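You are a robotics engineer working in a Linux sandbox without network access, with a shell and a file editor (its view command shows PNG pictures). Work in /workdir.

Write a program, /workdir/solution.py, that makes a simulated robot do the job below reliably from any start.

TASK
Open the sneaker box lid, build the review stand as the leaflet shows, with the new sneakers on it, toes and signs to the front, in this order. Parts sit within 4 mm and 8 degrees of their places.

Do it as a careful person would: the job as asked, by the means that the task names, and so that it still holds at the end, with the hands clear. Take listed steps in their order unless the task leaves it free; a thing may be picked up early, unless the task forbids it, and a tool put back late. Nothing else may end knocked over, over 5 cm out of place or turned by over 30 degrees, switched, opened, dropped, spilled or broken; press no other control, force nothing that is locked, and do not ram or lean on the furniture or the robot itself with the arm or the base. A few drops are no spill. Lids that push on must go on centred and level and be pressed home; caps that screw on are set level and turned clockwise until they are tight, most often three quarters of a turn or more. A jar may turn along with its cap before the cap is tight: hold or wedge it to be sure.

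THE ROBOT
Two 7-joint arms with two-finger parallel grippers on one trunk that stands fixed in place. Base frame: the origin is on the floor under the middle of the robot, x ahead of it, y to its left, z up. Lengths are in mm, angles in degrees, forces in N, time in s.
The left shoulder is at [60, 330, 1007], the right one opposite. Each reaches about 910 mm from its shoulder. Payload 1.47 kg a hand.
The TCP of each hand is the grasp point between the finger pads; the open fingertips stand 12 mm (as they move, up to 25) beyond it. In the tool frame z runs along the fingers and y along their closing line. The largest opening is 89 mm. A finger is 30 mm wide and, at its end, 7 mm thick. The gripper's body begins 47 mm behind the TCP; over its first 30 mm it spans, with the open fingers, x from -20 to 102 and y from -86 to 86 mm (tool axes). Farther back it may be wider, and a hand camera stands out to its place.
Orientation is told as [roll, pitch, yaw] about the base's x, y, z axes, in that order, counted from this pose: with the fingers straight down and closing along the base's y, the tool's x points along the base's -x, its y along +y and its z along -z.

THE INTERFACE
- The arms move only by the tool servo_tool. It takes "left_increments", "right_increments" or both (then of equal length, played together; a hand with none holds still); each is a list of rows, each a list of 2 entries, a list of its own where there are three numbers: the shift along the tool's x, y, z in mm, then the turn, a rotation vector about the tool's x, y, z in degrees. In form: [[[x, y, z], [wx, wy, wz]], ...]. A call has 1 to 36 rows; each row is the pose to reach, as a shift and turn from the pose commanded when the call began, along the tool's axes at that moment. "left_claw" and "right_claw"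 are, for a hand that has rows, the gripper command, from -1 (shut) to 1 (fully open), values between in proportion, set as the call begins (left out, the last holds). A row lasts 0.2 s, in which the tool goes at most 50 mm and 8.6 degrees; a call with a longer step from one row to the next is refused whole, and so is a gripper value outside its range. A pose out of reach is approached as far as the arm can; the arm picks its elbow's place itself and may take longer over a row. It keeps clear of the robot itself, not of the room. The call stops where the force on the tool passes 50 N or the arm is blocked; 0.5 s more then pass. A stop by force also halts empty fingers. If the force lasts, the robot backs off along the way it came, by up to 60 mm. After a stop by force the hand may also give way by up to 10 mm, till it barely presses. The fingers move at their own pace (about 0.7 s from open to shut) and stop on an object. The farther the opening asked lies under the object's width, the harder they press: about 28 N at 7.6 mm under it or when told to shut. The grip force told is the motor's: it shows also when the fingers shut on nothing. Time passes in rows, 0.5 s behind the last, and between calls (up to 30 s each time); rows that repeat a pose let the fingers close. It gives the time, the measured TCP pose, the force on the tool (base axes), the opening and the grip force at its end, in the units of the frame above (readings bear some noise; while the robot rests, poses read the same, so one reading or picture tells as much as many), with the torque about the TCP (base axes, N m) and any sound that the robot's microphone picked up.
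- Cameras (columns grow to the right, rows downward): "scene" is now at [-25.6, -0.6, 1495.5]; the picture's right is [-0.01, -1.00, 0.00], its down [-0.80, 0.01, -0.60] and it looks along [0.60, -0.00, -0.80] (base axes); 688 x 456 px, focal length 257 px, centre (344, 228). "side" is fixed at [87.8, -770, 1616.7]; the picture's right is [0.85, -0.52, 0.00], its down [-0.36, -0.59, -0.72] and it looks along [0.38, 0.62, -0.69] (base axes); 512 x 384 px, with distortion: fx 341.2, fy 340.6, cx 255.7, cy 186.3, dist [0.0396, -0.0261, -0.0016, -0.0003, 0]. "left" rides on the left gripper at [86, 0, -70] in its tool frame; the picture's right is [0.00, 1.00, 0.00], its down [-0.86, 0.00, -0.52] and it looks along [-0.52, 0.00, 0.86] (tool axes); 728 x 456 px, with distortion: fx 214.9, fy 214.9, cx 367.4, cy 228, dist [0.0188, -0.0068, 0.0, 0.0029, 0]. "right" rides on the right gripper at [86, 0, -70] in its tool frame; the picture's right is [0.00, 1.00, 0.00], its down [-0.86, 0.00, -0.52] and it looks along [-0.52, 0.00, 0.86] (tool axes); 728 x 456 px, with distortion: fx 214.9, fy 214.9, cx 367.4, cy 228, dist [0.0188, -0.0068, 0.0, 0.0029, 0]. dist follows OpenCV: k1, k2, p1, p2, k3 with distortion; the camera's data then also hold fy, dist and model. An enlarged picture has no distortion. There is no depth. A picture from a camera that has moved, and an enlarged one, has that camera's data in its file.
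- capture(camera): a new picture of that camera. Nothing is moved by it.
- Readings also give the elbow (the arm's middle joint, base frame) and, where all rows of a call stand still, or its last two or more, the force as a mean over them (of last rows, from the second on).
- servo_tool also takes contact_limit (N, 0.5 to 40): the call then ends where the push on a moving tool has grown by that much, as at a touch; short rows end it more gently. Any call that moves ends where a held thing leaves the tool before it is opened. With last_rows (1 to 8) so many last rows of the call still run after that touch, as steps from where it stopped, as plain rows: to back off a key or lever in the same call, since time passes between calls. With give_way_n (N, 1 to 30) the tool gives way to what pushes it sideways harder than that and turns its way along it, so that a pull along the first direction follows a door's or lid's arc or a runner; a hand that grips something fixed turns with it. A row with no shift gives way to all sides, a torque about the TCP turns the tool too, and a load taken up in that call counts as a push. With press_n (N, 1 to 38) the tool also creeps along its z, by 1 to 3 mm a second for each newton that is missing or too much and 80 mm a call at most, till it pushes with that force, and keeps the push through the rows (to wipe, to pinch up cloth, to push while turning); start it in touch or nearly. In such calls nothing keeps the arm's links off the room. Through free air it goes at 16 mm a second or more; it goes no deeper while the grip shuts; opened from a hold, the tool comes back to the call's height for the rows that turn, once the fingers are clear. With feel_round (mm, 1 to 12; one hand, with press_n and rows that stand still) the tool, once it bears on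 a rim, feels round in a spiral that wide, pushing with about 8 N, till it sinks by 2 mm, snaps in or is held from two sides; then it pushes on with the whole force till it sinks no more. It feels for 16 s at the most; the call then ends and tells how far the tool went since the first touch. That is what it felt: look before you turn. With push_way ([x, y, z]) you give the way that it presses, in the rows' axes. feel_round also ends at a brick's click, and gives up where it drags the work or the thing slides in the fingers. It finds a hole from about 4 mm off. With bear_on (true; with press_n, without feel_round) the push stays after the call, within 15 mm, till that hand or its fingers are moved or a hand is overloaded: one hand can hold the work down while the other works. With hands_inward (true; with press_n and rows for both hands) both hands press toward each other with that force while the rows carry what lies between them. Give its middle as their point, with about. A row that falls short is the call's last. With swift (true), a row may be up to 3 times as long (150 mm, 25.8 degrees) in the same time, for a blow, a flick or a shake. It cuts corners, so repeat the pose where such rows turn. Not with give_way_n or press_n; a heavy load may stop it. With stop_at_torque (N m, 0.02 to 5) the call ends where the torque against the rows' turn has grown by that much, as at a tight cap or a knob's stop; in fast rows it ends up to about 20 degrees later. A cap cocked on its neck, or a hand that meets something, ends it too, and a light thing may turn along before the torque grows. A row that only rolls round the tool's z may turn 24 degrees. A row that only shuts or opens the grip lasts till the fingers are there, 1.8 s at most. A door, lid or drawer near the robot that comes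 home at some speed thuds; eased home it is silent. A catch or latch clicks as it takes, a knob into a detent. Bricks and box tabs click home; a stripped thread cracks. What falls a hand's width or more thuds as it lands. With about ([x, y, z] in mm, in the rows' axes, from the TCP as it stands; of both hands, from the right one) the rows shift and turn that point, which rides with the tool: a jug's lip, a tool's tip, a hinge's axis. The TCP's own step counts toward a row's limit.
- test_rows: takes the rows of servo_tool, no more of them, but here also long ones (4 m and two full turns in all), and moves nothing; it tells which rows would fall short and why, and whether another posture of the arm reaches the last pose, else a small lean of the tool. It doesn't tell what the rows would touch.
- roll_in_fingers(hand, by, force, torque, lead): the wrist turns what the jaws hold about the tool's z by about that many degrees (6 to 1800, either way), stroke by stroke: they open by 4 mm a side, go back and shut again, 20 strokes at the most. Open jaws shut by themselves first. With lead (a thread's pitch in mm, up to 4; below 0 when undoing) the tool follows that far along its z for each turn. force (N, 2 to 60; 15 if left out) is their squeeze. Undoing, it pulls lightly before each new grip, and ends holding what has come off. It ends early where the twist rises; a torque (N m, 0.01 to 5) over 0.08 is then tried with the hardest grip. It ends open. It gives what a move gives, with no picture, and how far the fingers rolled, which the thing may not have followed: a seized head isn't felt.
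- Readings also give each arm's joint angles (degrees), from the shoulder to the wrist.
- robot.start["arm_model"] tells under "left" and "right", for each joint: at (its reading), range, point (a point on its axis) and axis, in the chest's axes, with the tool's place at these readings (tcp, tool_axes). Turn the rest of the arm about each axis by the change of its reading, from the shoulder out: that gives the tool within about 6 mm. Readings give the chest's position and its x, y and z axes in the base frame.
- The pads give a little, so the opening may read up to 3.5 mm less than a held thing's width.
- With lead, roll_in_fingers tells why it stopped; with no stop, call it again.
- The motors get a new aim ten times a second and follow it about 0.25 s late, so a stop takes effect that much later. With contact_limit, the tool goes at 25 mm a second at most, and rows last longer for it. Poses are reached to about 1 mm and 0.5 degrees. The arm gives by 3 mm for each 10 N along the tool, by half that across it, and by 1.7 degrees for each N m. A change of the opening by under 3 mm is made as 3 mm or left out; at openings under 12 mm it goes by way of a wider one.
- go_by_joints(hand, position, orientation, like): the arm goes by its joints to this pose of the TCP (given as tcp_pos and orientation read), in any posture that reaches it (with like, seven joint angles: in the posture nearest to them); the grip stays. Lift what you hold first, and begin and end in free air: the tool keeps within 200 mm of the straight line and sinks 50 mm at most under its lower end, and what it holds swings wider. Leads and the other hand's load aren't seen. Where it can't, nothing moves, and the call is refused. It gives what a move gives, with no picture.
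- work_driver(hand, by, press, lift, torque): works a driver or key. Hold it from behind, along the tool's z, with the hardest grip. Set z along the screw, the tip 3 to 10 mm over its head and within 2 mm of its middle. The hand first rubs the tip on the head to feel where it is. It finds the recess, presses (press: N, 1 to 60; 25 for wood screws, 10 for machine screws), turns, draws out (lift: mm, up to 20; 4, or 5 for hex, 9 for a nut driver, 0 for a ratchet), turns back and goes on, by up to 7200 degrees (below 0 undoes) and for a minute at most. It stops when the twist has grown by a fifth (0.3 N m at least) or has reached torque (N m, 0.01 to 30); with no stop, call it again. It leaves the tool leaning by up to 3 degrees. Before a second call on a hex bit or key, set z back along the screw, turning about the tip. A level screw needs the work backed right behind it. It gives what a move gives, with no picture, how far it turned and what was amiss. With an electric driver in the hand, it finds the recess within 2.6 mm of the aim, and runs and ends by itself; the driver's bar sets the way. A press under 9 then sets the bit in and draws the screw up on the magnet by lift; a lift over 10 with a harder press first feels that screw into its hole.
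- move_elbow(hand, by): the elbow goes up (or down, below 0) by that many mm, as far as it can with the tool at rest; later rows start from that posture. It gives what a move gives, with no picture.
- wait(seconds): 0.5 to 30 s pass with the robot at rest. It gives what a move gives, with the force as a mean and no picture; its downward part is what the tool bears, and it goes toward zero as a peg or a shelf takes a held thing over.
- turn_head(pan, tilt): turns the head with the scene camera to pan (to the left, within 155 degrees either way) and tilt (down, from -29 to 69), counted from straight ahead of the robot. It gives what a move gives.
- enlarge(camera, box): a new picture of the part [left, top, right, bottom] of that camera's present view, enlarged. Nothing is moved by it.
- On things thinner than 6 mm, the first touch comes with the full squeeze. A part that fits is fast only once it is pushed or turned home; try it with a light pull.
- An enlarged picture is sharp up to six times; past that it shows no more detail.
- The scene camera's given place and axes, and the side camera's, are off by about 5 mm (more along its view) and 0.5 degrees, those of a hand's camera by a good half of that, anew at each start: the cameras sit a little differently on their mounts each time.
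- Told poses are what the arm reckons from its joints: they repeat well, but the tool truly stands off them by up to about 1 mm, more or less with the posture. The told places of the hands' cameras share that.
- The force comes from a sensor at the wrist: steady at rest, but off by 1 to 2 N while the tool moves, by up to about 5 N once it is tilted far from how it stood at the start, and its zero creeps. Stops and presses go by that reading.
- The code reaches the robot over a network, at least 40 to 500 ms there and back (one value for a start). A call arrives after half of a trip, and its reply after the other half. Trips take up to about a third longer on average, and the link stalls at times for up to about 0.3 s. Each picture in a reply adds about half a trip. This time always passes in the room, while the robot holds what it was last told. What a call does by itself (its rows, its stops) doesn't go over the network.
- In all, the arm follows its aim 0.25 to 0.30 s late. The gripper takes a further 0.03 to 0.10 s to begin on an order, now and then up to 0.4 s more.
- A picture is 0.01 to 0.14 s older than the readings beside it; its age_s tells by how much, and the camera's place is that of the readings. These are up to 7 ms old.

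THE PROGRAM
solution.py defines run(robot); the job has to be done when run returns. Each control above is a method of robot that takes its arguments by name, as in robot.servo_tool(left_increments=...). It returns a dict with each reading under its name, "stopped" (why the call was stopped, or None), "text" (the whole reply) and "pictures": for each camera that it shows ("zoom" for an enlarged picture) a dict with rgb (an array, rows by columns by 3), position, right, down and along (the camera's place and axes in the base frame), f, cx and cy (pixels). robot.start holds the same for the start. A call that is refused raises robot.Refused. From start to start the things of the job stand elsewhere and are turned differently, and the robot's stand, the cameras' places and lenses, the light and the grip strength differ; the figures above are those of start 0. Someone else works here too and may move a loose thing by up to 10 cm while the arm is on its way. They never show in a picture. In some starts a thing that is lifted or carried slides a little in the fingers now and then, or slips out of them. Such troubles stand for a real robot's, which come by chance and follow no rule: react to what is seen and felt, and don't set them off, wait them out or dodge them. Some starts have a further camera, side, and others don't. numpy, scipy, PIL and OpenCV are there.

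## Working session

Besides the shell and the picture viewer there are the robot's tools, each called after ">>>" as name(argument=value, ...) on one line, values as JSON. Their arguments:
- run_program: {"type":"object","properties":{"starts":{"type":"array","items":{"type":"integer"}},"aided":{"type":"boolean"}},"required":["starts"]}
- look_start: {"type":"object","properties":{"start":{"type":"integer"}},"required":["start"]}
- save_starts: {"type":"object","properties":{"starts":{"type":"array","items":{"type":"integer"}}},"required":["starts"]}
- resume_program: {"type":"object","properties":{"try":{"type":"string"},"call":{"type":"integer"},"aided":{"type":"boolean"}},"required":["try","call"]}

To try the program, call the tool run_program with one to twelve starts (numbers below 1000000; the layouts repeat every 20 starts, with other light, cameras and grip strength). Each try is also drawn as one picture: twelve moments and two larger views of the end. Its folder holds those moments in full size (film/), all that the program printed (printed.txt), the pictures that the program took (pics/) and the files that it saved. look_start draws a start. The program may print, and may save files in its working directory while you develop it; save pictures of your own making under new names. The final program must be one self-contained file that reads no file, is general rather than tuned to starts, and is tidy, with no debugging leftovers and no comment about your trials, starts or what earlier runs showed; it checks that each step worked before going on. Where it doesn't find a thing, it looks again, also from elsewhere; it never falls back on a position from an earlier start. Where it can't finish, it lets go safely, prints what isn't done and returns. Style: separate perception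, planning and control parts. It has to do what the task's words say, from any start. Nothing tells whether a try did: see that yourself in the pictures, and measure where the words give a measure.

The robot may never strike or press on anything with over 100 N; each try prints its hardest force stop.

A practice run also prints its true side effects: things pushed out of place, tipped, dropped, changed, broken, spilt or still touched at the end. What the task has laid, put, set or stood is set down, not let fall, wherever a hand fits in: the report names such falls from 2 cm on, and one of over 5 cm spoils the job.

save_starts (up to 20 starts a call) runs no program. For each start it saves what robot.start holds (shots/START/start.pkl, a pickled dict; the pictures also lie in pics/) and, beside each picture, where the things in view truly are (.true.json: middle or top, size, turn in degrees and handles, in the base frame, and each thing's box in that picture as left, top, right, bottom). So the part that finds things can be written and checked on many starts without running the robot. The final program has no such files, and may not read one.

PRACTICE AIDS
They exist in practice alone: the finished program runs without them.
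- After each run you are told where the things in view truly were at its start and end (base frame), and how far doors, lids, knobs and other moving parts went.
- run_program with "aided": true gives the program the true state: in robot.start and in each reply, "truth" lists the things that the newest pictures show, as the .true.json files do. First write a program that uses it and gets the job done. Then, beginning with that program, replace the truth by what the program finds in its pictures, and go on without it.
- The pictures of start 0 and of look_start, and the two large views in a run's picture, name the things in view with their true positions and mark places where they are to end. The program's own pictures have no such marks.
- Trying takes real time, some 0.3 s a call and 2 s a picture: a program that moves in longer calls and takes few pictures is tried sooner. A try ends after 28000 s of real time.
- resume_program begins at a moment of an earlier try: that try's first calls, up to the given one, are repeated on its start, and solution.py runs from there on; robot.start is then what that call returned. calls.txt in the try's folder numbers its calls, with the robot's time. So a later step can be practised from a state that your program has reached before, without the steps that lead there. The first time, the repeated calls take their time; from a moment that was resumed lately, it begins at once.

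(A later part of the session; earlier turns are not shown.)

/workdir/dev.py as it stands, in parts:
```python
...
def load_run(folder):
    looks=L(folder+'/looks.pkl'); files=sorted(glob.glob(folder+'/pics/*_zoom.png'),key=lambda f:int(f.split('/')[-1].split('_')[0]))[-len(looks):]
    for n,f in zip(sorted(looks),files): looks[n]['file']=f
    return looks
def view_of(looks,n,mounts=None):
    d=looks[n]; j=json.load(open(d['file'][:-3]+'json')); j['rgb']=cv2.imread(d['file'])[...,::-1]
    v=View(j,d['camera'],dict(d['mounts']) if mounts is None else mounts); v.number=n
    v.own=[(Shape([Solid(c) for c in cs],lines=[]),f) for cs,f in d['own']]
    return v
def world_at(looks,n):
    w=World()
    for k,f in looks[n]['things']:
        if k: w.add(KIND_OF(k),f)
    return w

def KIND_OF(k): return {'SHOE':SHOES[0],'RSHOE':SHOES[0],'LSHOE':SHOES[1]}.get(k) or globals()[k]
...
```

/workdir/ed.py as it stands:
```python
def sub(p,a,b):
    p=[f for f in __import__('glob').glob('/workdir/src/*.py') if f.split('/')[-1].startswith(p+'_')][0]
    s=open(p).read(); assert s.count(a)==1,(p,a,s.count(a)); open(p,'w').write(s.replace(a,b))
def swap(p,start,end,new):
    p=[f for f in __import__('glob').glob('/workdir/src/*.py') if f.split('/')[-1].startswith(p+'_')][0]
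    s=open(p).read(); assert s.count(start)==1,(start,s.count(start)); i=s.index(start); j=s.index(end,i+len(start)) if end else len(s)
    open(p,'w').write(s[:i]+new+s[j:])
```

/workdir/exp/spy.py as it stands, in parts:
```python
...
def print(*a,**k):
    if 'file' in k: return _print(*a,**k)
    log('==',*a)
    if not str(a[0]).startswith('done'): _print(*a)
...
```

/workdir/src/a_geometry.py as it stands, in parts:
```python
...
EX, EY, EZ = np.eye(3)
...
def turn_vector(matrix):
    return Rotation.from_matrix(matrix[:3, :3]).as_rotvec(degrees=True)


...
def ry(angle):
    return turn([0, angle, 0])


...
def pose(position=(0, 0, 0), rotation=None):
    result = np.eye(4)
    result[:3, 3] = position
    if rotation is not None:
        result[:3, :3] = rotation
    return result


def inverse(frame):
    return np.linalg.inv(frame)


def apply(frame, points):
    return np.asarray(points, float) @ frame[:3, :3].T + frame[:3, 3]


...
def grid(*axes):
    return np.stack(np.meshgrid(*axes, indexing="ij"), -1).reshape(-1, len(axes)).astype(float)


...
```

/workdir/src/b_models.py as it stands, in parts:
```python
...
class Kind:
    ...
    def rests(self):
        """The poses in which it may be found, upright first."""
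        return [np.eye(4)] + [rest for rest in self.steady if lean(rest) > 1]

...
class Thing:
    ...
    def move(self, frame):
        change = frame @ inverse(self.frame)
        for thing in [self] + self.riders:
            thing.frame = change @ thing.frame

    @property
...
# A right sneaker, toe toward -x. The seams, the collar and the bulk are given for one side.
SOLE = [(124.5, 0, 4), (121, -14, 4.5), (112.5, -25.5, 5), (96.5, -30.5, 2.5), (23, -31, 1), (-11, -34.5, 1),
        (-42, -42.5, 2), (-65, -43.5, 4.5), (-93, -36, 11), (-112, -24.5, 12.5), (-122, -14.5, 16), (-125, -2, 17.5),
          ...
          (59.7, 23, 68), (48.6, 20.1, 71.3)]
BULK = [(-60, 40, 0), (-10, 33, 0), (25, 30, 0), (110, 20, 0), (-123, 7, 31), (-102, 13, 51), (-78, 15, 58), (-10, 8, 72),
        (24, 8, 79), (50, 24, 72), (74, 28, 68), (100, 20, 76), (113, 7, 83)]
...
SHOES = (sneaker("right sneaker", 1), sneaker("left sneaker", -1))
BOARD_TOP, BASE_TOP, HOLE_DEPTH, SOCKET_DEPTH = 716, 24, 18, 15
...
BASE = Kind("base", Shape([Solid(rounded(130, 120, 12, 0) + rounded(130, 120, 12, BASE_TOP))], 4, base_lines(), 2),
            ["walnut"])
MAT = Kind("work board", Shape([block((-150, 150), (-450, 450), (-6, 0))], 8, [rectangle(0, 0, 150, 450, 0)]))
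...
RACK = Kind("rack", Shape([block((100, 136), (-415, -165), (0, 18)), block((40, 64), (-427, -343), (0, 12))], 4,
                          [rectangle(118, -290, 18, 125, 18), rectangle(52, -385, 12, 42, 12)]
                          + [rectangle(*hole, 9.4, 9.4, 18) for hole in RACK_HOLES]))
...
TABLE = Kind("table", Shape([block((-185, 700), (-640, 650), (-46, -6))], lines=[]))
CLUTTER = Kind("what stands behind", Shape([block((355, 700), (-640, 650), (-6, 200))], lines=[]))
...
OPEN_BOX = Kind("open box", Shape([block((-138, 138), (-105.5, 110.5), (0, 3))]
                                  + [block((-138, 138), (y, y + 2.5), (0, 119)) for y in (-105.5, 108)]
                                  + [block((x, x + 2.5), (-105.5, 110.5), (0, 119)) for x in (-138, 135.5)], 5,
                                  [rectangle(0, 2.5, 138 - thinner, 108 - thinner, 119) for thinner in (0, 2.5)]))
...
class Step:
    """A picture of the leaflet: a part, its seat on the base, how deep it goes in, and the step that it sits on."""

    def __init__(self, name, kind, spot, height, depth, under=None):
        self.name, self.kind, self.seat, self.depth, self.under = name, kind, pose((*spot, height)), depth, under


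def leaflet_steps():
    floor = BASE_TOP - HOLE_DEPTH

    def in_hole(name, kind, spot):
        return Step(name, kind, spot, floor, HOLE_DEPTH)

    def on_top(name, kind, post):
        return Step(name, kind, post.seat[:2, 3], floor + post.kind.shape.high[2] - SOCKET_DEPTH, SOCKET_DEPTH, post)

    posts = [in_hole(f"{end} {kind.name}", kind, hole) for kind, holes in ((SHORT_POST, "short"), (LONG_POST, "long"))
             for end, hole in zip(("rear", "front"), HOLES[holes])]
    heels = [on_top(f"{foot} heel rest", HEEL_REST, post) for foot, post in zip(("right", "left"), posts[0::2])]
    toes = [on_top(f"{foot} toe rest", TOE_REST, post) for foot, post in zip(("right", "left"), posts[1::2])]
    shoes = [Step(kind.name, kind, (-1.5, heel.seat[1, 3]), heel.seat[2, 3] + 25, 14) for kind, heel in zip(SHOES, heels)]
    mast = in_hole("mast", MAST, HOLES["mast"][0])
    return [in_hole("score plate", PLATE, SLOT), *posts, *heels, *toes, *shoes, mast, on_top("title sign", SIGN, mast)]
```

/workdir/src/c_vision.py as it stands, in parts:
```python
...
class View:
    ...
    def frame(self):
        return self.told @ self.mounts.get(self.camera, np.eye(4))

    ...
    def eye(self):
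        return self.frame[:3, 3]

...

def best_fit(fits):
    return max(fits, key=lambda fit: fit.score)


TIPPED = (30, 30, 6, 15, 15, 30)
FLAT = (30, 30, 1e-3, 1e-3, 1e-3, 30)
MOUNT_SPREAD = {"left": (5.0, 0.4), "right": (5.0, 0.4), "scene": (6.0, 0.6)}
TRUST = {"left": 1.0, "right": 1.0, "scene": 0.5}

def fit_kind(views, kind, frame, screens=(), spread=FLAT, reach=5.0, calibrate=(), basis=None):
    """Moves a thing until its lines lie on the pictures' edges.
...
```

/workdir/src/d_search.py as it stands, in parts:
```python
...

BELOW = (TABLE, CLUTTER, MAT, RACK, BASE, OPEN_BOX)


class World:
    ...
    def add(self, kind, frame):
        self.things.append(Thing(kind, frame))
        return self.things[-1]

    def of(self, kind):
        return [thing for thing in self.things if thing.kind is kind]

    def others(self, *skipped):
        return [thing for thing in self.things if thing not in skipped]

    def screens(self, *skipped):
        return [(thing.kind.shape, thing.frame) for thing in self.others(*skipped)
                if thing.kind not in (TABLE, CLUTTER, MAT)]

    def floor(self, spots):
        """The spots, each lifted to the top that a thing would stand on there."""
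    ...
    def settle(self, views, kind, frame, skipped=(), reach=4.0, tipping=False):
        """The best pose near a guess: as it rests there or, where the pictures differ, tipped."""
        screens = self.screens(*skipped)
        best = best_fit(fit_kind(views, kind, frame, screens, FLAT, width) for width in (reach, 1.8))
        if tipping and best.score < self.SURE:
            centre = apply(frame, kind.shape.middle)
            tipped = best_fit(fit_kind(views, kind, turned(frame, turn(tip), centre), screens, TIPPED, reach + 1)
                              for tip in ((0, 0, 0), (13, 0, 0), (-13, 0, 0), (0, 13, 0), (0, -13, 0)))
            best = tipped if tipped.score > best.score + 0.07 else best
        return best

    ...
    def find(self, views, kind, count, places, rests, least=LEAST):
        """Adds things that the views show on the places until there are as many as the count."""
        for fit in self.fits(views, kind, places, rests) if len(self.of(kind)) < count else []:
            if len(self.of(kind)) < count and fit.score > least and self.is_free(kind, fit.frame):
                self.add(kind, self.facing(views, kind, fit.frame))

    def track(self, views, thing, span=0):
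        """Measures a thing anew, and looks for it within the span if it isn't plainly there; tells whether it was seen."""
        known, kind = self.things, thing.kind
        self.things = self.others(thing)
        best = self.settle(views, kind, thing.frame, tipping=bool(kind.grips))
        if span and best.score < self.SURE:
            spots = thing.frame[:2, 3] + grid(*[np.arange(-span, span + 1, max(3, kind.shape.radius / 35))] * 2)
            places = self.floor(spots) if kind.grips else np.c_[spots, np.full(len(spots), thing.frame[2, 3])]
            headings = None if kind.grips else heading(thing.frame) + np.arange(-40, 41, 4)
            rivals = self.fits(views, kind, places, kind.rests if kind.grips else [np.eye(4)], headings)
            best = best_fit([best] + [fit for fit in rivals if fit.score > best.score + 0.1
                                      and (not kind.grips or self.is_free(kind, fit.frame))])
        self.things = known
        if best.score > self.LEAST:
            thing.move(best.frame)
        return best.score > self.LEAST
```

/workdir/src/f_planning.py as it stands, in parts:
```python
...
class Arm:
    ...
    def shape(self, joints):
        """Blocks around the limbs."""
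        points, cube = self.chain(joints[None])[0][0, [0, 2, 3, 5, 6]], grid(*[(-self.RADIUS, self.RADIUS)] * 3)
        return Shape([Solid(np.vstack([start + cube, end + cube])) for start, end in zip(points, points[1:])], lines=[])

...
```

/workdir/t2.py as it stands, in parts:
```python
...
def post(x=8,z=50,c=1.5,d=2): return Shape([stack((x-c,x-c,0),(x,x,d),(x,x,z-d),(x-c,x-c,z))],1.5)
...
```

```bash
cd /workdir && python3 - <<'E'
from ed import *
swap('b','SOLE = [','BULK = [','''SOLE = [(124.2, 0, 5), (120.4, -14, 8), (111.5, -25.5, 7), (96.5, -31.3, 5), (22, -31.2, 1), (-10, -34.8, 2),
        (-42, -42.7, 4), (-65, -43.8, 5), (-93.5, -36.3, 12), (-113, -25.7, 14.5), (-121.7, -15, 15.5), (-125, -2, 18),
        (-120, 9.5, 17), (-109.7, 22, 15.5), (-90, 34.3, 10.7), (-67.5, 42.3, 8), (-42.7, 44.3, 6.5), (-9.6, 42, 7),
        (28, 36.3, 3), (65, 32.5, 6), (97, 31.5, 6), (112, 24.5, 7), (120.4, 14, 8), (124.2, 0, 5)]
MUDGUARD = [(73, -30, 42), (38, -27.5, 45.5), (9, -30.2, 42), (-31, -38.4, 32.7), (-57.5, -40, 26.7), (-82.6, -35.3, 26.2),
            (-101.2, -27.4, 36.7), (-112, -16, 43.7), (-114, -3.3, 44.8), (-109.6, 10.4, 41.8), (-98.3, 23.2, 34.6),
            (-81.7, 33.3, 26.4), (-57, 39.4, 27), (-31, 40, 33), (9.5, 35.5, 41.4), (42.5, 31.2, 44.5), (73, 29, 42)]
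SEAMS = [[(-54.7, 0, 63.2), (-54.8, 13, 61.9), (-54.9, 22.2, 56.7), (-7, 22.2, 60.8), (36, 22.5, 66.9)],
         [(-5.6, 23.2, 61), (-20.7, 29.7, 52.6), (-33.2, 23.4, 57.9), (-33.1, 33.1, 47.9), (-20.5, 37, 43.3),
          (0, 30.4, 54.1), (20.3, 34.2, 45.8), (42, 28.8, 56.7), (62.4, 29.6, 48.3), (80.5, 26.8, 57)],
         [(7, 24.5, 61), (20.6, 30, 55.1), (37.7, 24.9, 64.1)], [(115.3, 0, 62.7), (113.9, 6.6, 61.9), (110, 7.1, 71.8)],
         [(120.9, 0, 24.3), (116.8, 13, 25), (108.4, 23, 23.6), (95.2, 27.6, 23.3), (65.2, 29.9, 23.8), (73.6, 28.4, 41),
          (84.7, 24, 62.8)]]
COLLAR = [(109, 0, 80.6), (106.2, 8.8, 78.6), (99, 15.9, 74.4), (88.6, 20.9, 70.1), (75.5, 23.4, 67), (60.8, 23.2, 67.4),
          (48.4, 20.3, 70.9)]
''')
sub('b','''        for thing in [self] + self.riders:
            thing.frame = change @ thing.frame
''','''        self.frame = frame
        for rider in self.riders:
            rider.frame = change @ rider.frame
''')
sub('b','''    """A picture of the leaflet: a part, its seat on the base, how deep it goes in, and the step that it sits on."""

    def __init__(self, name, kind, spot, height, depth, under=None):
        self.name, self.kind, self.seat, self.depth, self.under = name, kind, pose((*spot, height)), depth, under
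''','''    """A picture of the leaflet: a part, its seat on the base, how deep it goes in, and the step that it sits on.

    The play tells how far the seated part can shift along and turn about the seat's axes.
    """

    def __init__(self, name, kind, spot, height, depth, play, under=None):
        self.name, self.kind, self.seat = name, kind, pose((*spot, height))
        self.depth, self.play, self.under = depth, play, under
''')
sub('b','return Step(name, kind, spot, floor, HOLE_DEPTH)','return Step(name, kind, spot, floor, HOLE_DEPTH, (0.4, 0.4, 0.1, 1, 1, 1))')
sub('b','''        return Step(name, kind, post.seat[:2, 3], floor + post.kind.shape.high[2] - SOCKET_DEPTH, SOCKET_DEPTH, post)
''','''        height = floor + post.kind.shape.high[2] - SOCKET_DEPTH
        return Step(name, kind, post.seat[:2, 3], height, SOCKET_DEPTH, (1.5, 1.5, 0.1, 1.5, 1.5, 2), post)
''')
sub('b','''    shoes = [Step(kind.name, kind, (-1.5, heel.seat[1, 3]), heel.seat[2, 3] + 25, 14) for kind, heel in zip(SHOES, heels)]
''','''    shoes = [Step(kind.name, kind, (-1.2, heel.seat[1, 3]), heel.seat[2, 3] + 25, 14, (8, 8, 0.2, 0.5, 0.5, 5))
             for kind, heel in zip(SHOES, heels)]
''')
sub('c','''def best_fit(fits):
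    return max(fits, key=lambda fit: fit.score)
''','''def best_fit(fits):
    return max(fits, key=lambda fit: fit.score)


def plainer_fit(plain, free):
    """The fit with less freedom, unless the other one is clearly better."""
    return free if free.score > plain.score + 0.07 else plain
''')
sub('d','''            best = tipped if tipped.score > best.score + 0.07 else best
''','''            best = plainer_fit(best, tipped)
''')
sub('d','''    def track(self, views, thing, span=0):''','''    def find_pair(self, views, places):
        """Adds both sneakers, if the views show two, and tells the feet apart by their lines."""
        self.find(views, SHOES[0], 2, places, SHOES[0].rests[:1])
        pair = self.of(SHOES[0])
        self.things = self.others(*pair)
        if len(pair) == 2:
            def merit(fits):
                as_worn = apply(inverse(fits[0].frame), fits[1].frame[:3, 3])[1] < 0
                return fits[0].score + fits[1].score + 0.04 * as_worn

            orders = [[self.settle(views, kind, thing.frame) for kind, thing in zip(SHOES, order)] for order in (pair, pair[::-1])]
            for kind, fit in zip(SHOES, max(orders, key=merit)):
                self.add(kind, fit.frame)
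        return len(pair)

    def fit_held(self, views, kind, tool, hold):
        """A part's pose in the tool's frame. It can slide and swing between the pads; a sneaker also squashes."""
        def fit(spread, reach, start=np.eye(4)):
            return fit_kind(views, kind, tool @ start @ hold, self.screens(), spread, reach, basis=tool)

        if kind in SHOES:
            squashes = [np.diag([1, share, 1, 1]) for share in (0.84, 0.855, 0.87, 0.885, 0.9, 0.93, 0.96, 1)]
            fits = {fit((3, 1.5, 3, 3, 5, 3), reach, squash): squash for squash in squashes for reach in (2, 5)}
            best = best_fit(fits)
            squash = fits[best]
            if best.score < self.SURE - 0.1:
                best = best_fit([best] + [fit((5, 1.5, 5, 3, 8, 3), 5, start @ squash) for start in SLIPS])
            best.frame = best.frame @ inverse(hold) @ inverse(squash) @ hold
        else:
            slid = best_fit(fit((4, 0.3, 4, 0.3, 5, 0.3), reach, start) for start in [np.eye(4)] + SLIPS for reach in (2, 5))
            best = plainer_fit(fit((0.2, 0.1, 0.1, 0.1, 0.3, 0.1), 1.5), slid)
        return inverse(tool) @ best.frame if best.score > 0.35 else None

    def track(self, views, thing, span=0):''')
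sub('d','''BELOW = (TABLE, CLUTTER, MAT, RACK, BASE, OPEN_BOX)
''','''BELOW = (TABLE, CLUTTER, MAT, RACK, BASE, OPEN_BOX)
SLIPS = [pose(7 * EZ), pose(rotation=ry(8)), pose(rotation=ry(-8))]
''')
E
cat > t30.py <<'E'
from dev import *
import sys,time
looks=load_run(sys.argv[1]); rng=np.random.default_rng(0)
def ortho(F): return pose(F[:3,3],Rotation.from_matrix(F[:3,:3]).as_matrix())
np.set_printoptions(precision=1)
for n in looks:
    hs=[h for h in looks[n]['hands'].values() if h[3]]
    if hs and n+1 in looks and looks[n+1]['camera']=='scene' and n<319:
        F,gap,hold,k=hs[0]; kind=KIND_OF(k) if n<300 else SHOES[1]; W=world_at(looks,n); vs=[view_of(looks,q) for q in (n,n+1)]
        for t in W.things: t.frame=ortho(t.frame)
        for v in vs: v.own=[o for o in v.own if not np.allclose(o[1],F@hold)]
        hold=ortho(hold); out=[]; t=time.time()
        for e in (np.eye(4),pose([0,0,-4]),pose([2,0,-9]),pose([0,0,-2],ry(6)),pose([3,0,0],ry(-10))):
            h=W.fit_held(vs,kind,F,e@hold)
            if h is None: out.append('None'); continue
            d=h@inverse(hold); out.append(f'{apply(h,kind.shape.middle*[1,1,0])-apply(hold,kind.shape.middle*[1,1,0])}{turn_vector(d)[1]:.0f}')
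        print(n,kind.name,*out,round((time.time()-t)/5,1))
print([ (n,looks[n]['camera']) for n in looks if 40<n<70])
W=world_at(looks,57); print([t.kind.name for t in W.things][-3:]); vs=[view_of(looks,n) for n in (57,61,62)]; box=W.of(OPEN_BOX)[0]; t=time.time()
print(W.find_pair(vs,W.floor(apply(box.frame,grid(range(-30,31,3),range(-90,91,3),[0]))[:,:2])),time.time()-t)
for s in W.things[-2:]: print(s.kind.name,s.frame[:3,3],[round(W.settle(vs,k,s.frame,[s]).score,2) for k in SHOES])
E
python3 t30.py runs/021_start2
```

```text
77 score plate [-2.  -0.2 -3.4]-3 [-2.  -0.3 -4.3]0 [-1.8 -0.3 -4.9]1 [-1.8 -0.3 -4.4]1 [-2.1 -0.2 -3.2]-2 0.3
103 score plate [-2.7 -0.5  1.6]-0 [-2.6 -0.4  1.3]-0 [-2.6 -0.4  1.1]-0 [-2.6 -0.4  1.1]-0 [-2.8 -0.4  1.6]-1 0.3
126 short post [-0.8  0.2  0. ]1 [-0.8  0.4  0. ]0 [-0.9  0.2 -0.5]-0 [-0.8  0.2 -0. ]1 [-0.8  0.2 -0.1]0 0.3
145 short post [1.2 0.3 0.3]1 [1.2 0.3 0.1]1 [ 1.2  0.3 -0.3]0 [1.2 0.3 0.5]1 [ 1.2  0.3 -0.5]-0 0.2
168 long post [ 0.5  0.1 -0. ]0 [0.8 0.1 0.1]1 [0.8 0.1 0.1]1 [0.8 0.1 0.2]1 [0.8 0.1 0.1]1 0.3
187 long post [ 1.6  0.2 -1.7]-1 [ 1.6  0.2 -1.8]-1 [ 1.6  0.2 -1.8]-1 [ 1.6  0.2 -1.8]-1 [ 1.5  0.2 -1.9]-1 0.3
207 heel rest [-0.8  0.6 -0.1]-0 [-0.6  0.5 -0. ]-0 [-0.4  0.5 -0. ]-0 [-0.8  0.6 -0.1]-1 [-0.6  0.5 -0.1]-0 0.4
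225 heel rest [ 0.5  0.5 -0.8]-0 [ 0.4  0.5 -0.8]-0 [ 0.6  0.5 -0.8]-0 [ 0.5  0.5 -0.8]-0 [ 0.4  0.5 -0.8]-0 0.4
245 toe rest [-0.9 -0.   2.6]1 [-0.9 -0.   2.6]1 [-0.8  0.   2.5]1 [-0.8  0.   2.6]1 [-0.9 -0.   2.6]1 0.4
270 toe rest [ 0.1 -0.   0. ]0 [-0.  -0.2  0.3]1 [ 0.  -0.2  0.2]1 [ 0.  -0.2  0.3]1 [ 0.3 -0.2  0.6]-0 0.4
290 right sneaker [2.  1.3 3.2]3 [2.  1.4 3. ]3 [1.8 2.2 2.8]3 [2.4 1.3 3.4]3 [ 0.4  1.1 -2.1]-3 0.9
315 left sneaker [ 0.6 -0.7 -2.7]-1 [ 0.8 -0.7 -2.8]-1 [ 1.1 -0.9 -2.9]-0 [ 1.6  1.2 -3.2]-0 [ 1.8  1.2 -3.1]-0 1.0
[(41, 'left'), (44, 'left'), (45, 'scene'), (49, 'left'), (50, 'scene'), (57, 'left'), (61, 'left'), (62, 'scene'), (69, 'right')]
['short post', 'short post', 'lid']
2 3.680792808532715
right sneaker [495.7 288.1 719. ] [np.float64(0.58), np.float64(0.52)]
left sneaker [495.7 186.1 719. ] [np.float64(0.56), np.float64(0.62)]
```

```bash
cd /workdir && wc -l src/*.py exp/*.py
```

```text
   246 src/a_geometry.py
   267 src/b_models.py
   186 src/c_vision.py
   268 src/d_search.py
    32 src/e_eyes.py
   352 src/f_planning.py
   173 src/g_control.py
   371 src/h_job.py
    60 exp/aid.py
    10 exp/e1.py
     4 exp/e10.py
    22 exp/e11.py
    27 exp/e12.py
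    26 exp/e2.py
    22 exp/e20.py
    14 exp/e3.py
    19 exp/e4.py
    20 exp/e5.py
    40 exp/e6.py
    28 exp/e7.py
    16 exp/e8.py
    15 exp/e9.py
    68 exp/lib.py
    14 exp/resume.py
    88 exp/spy.py
  2388 total
```

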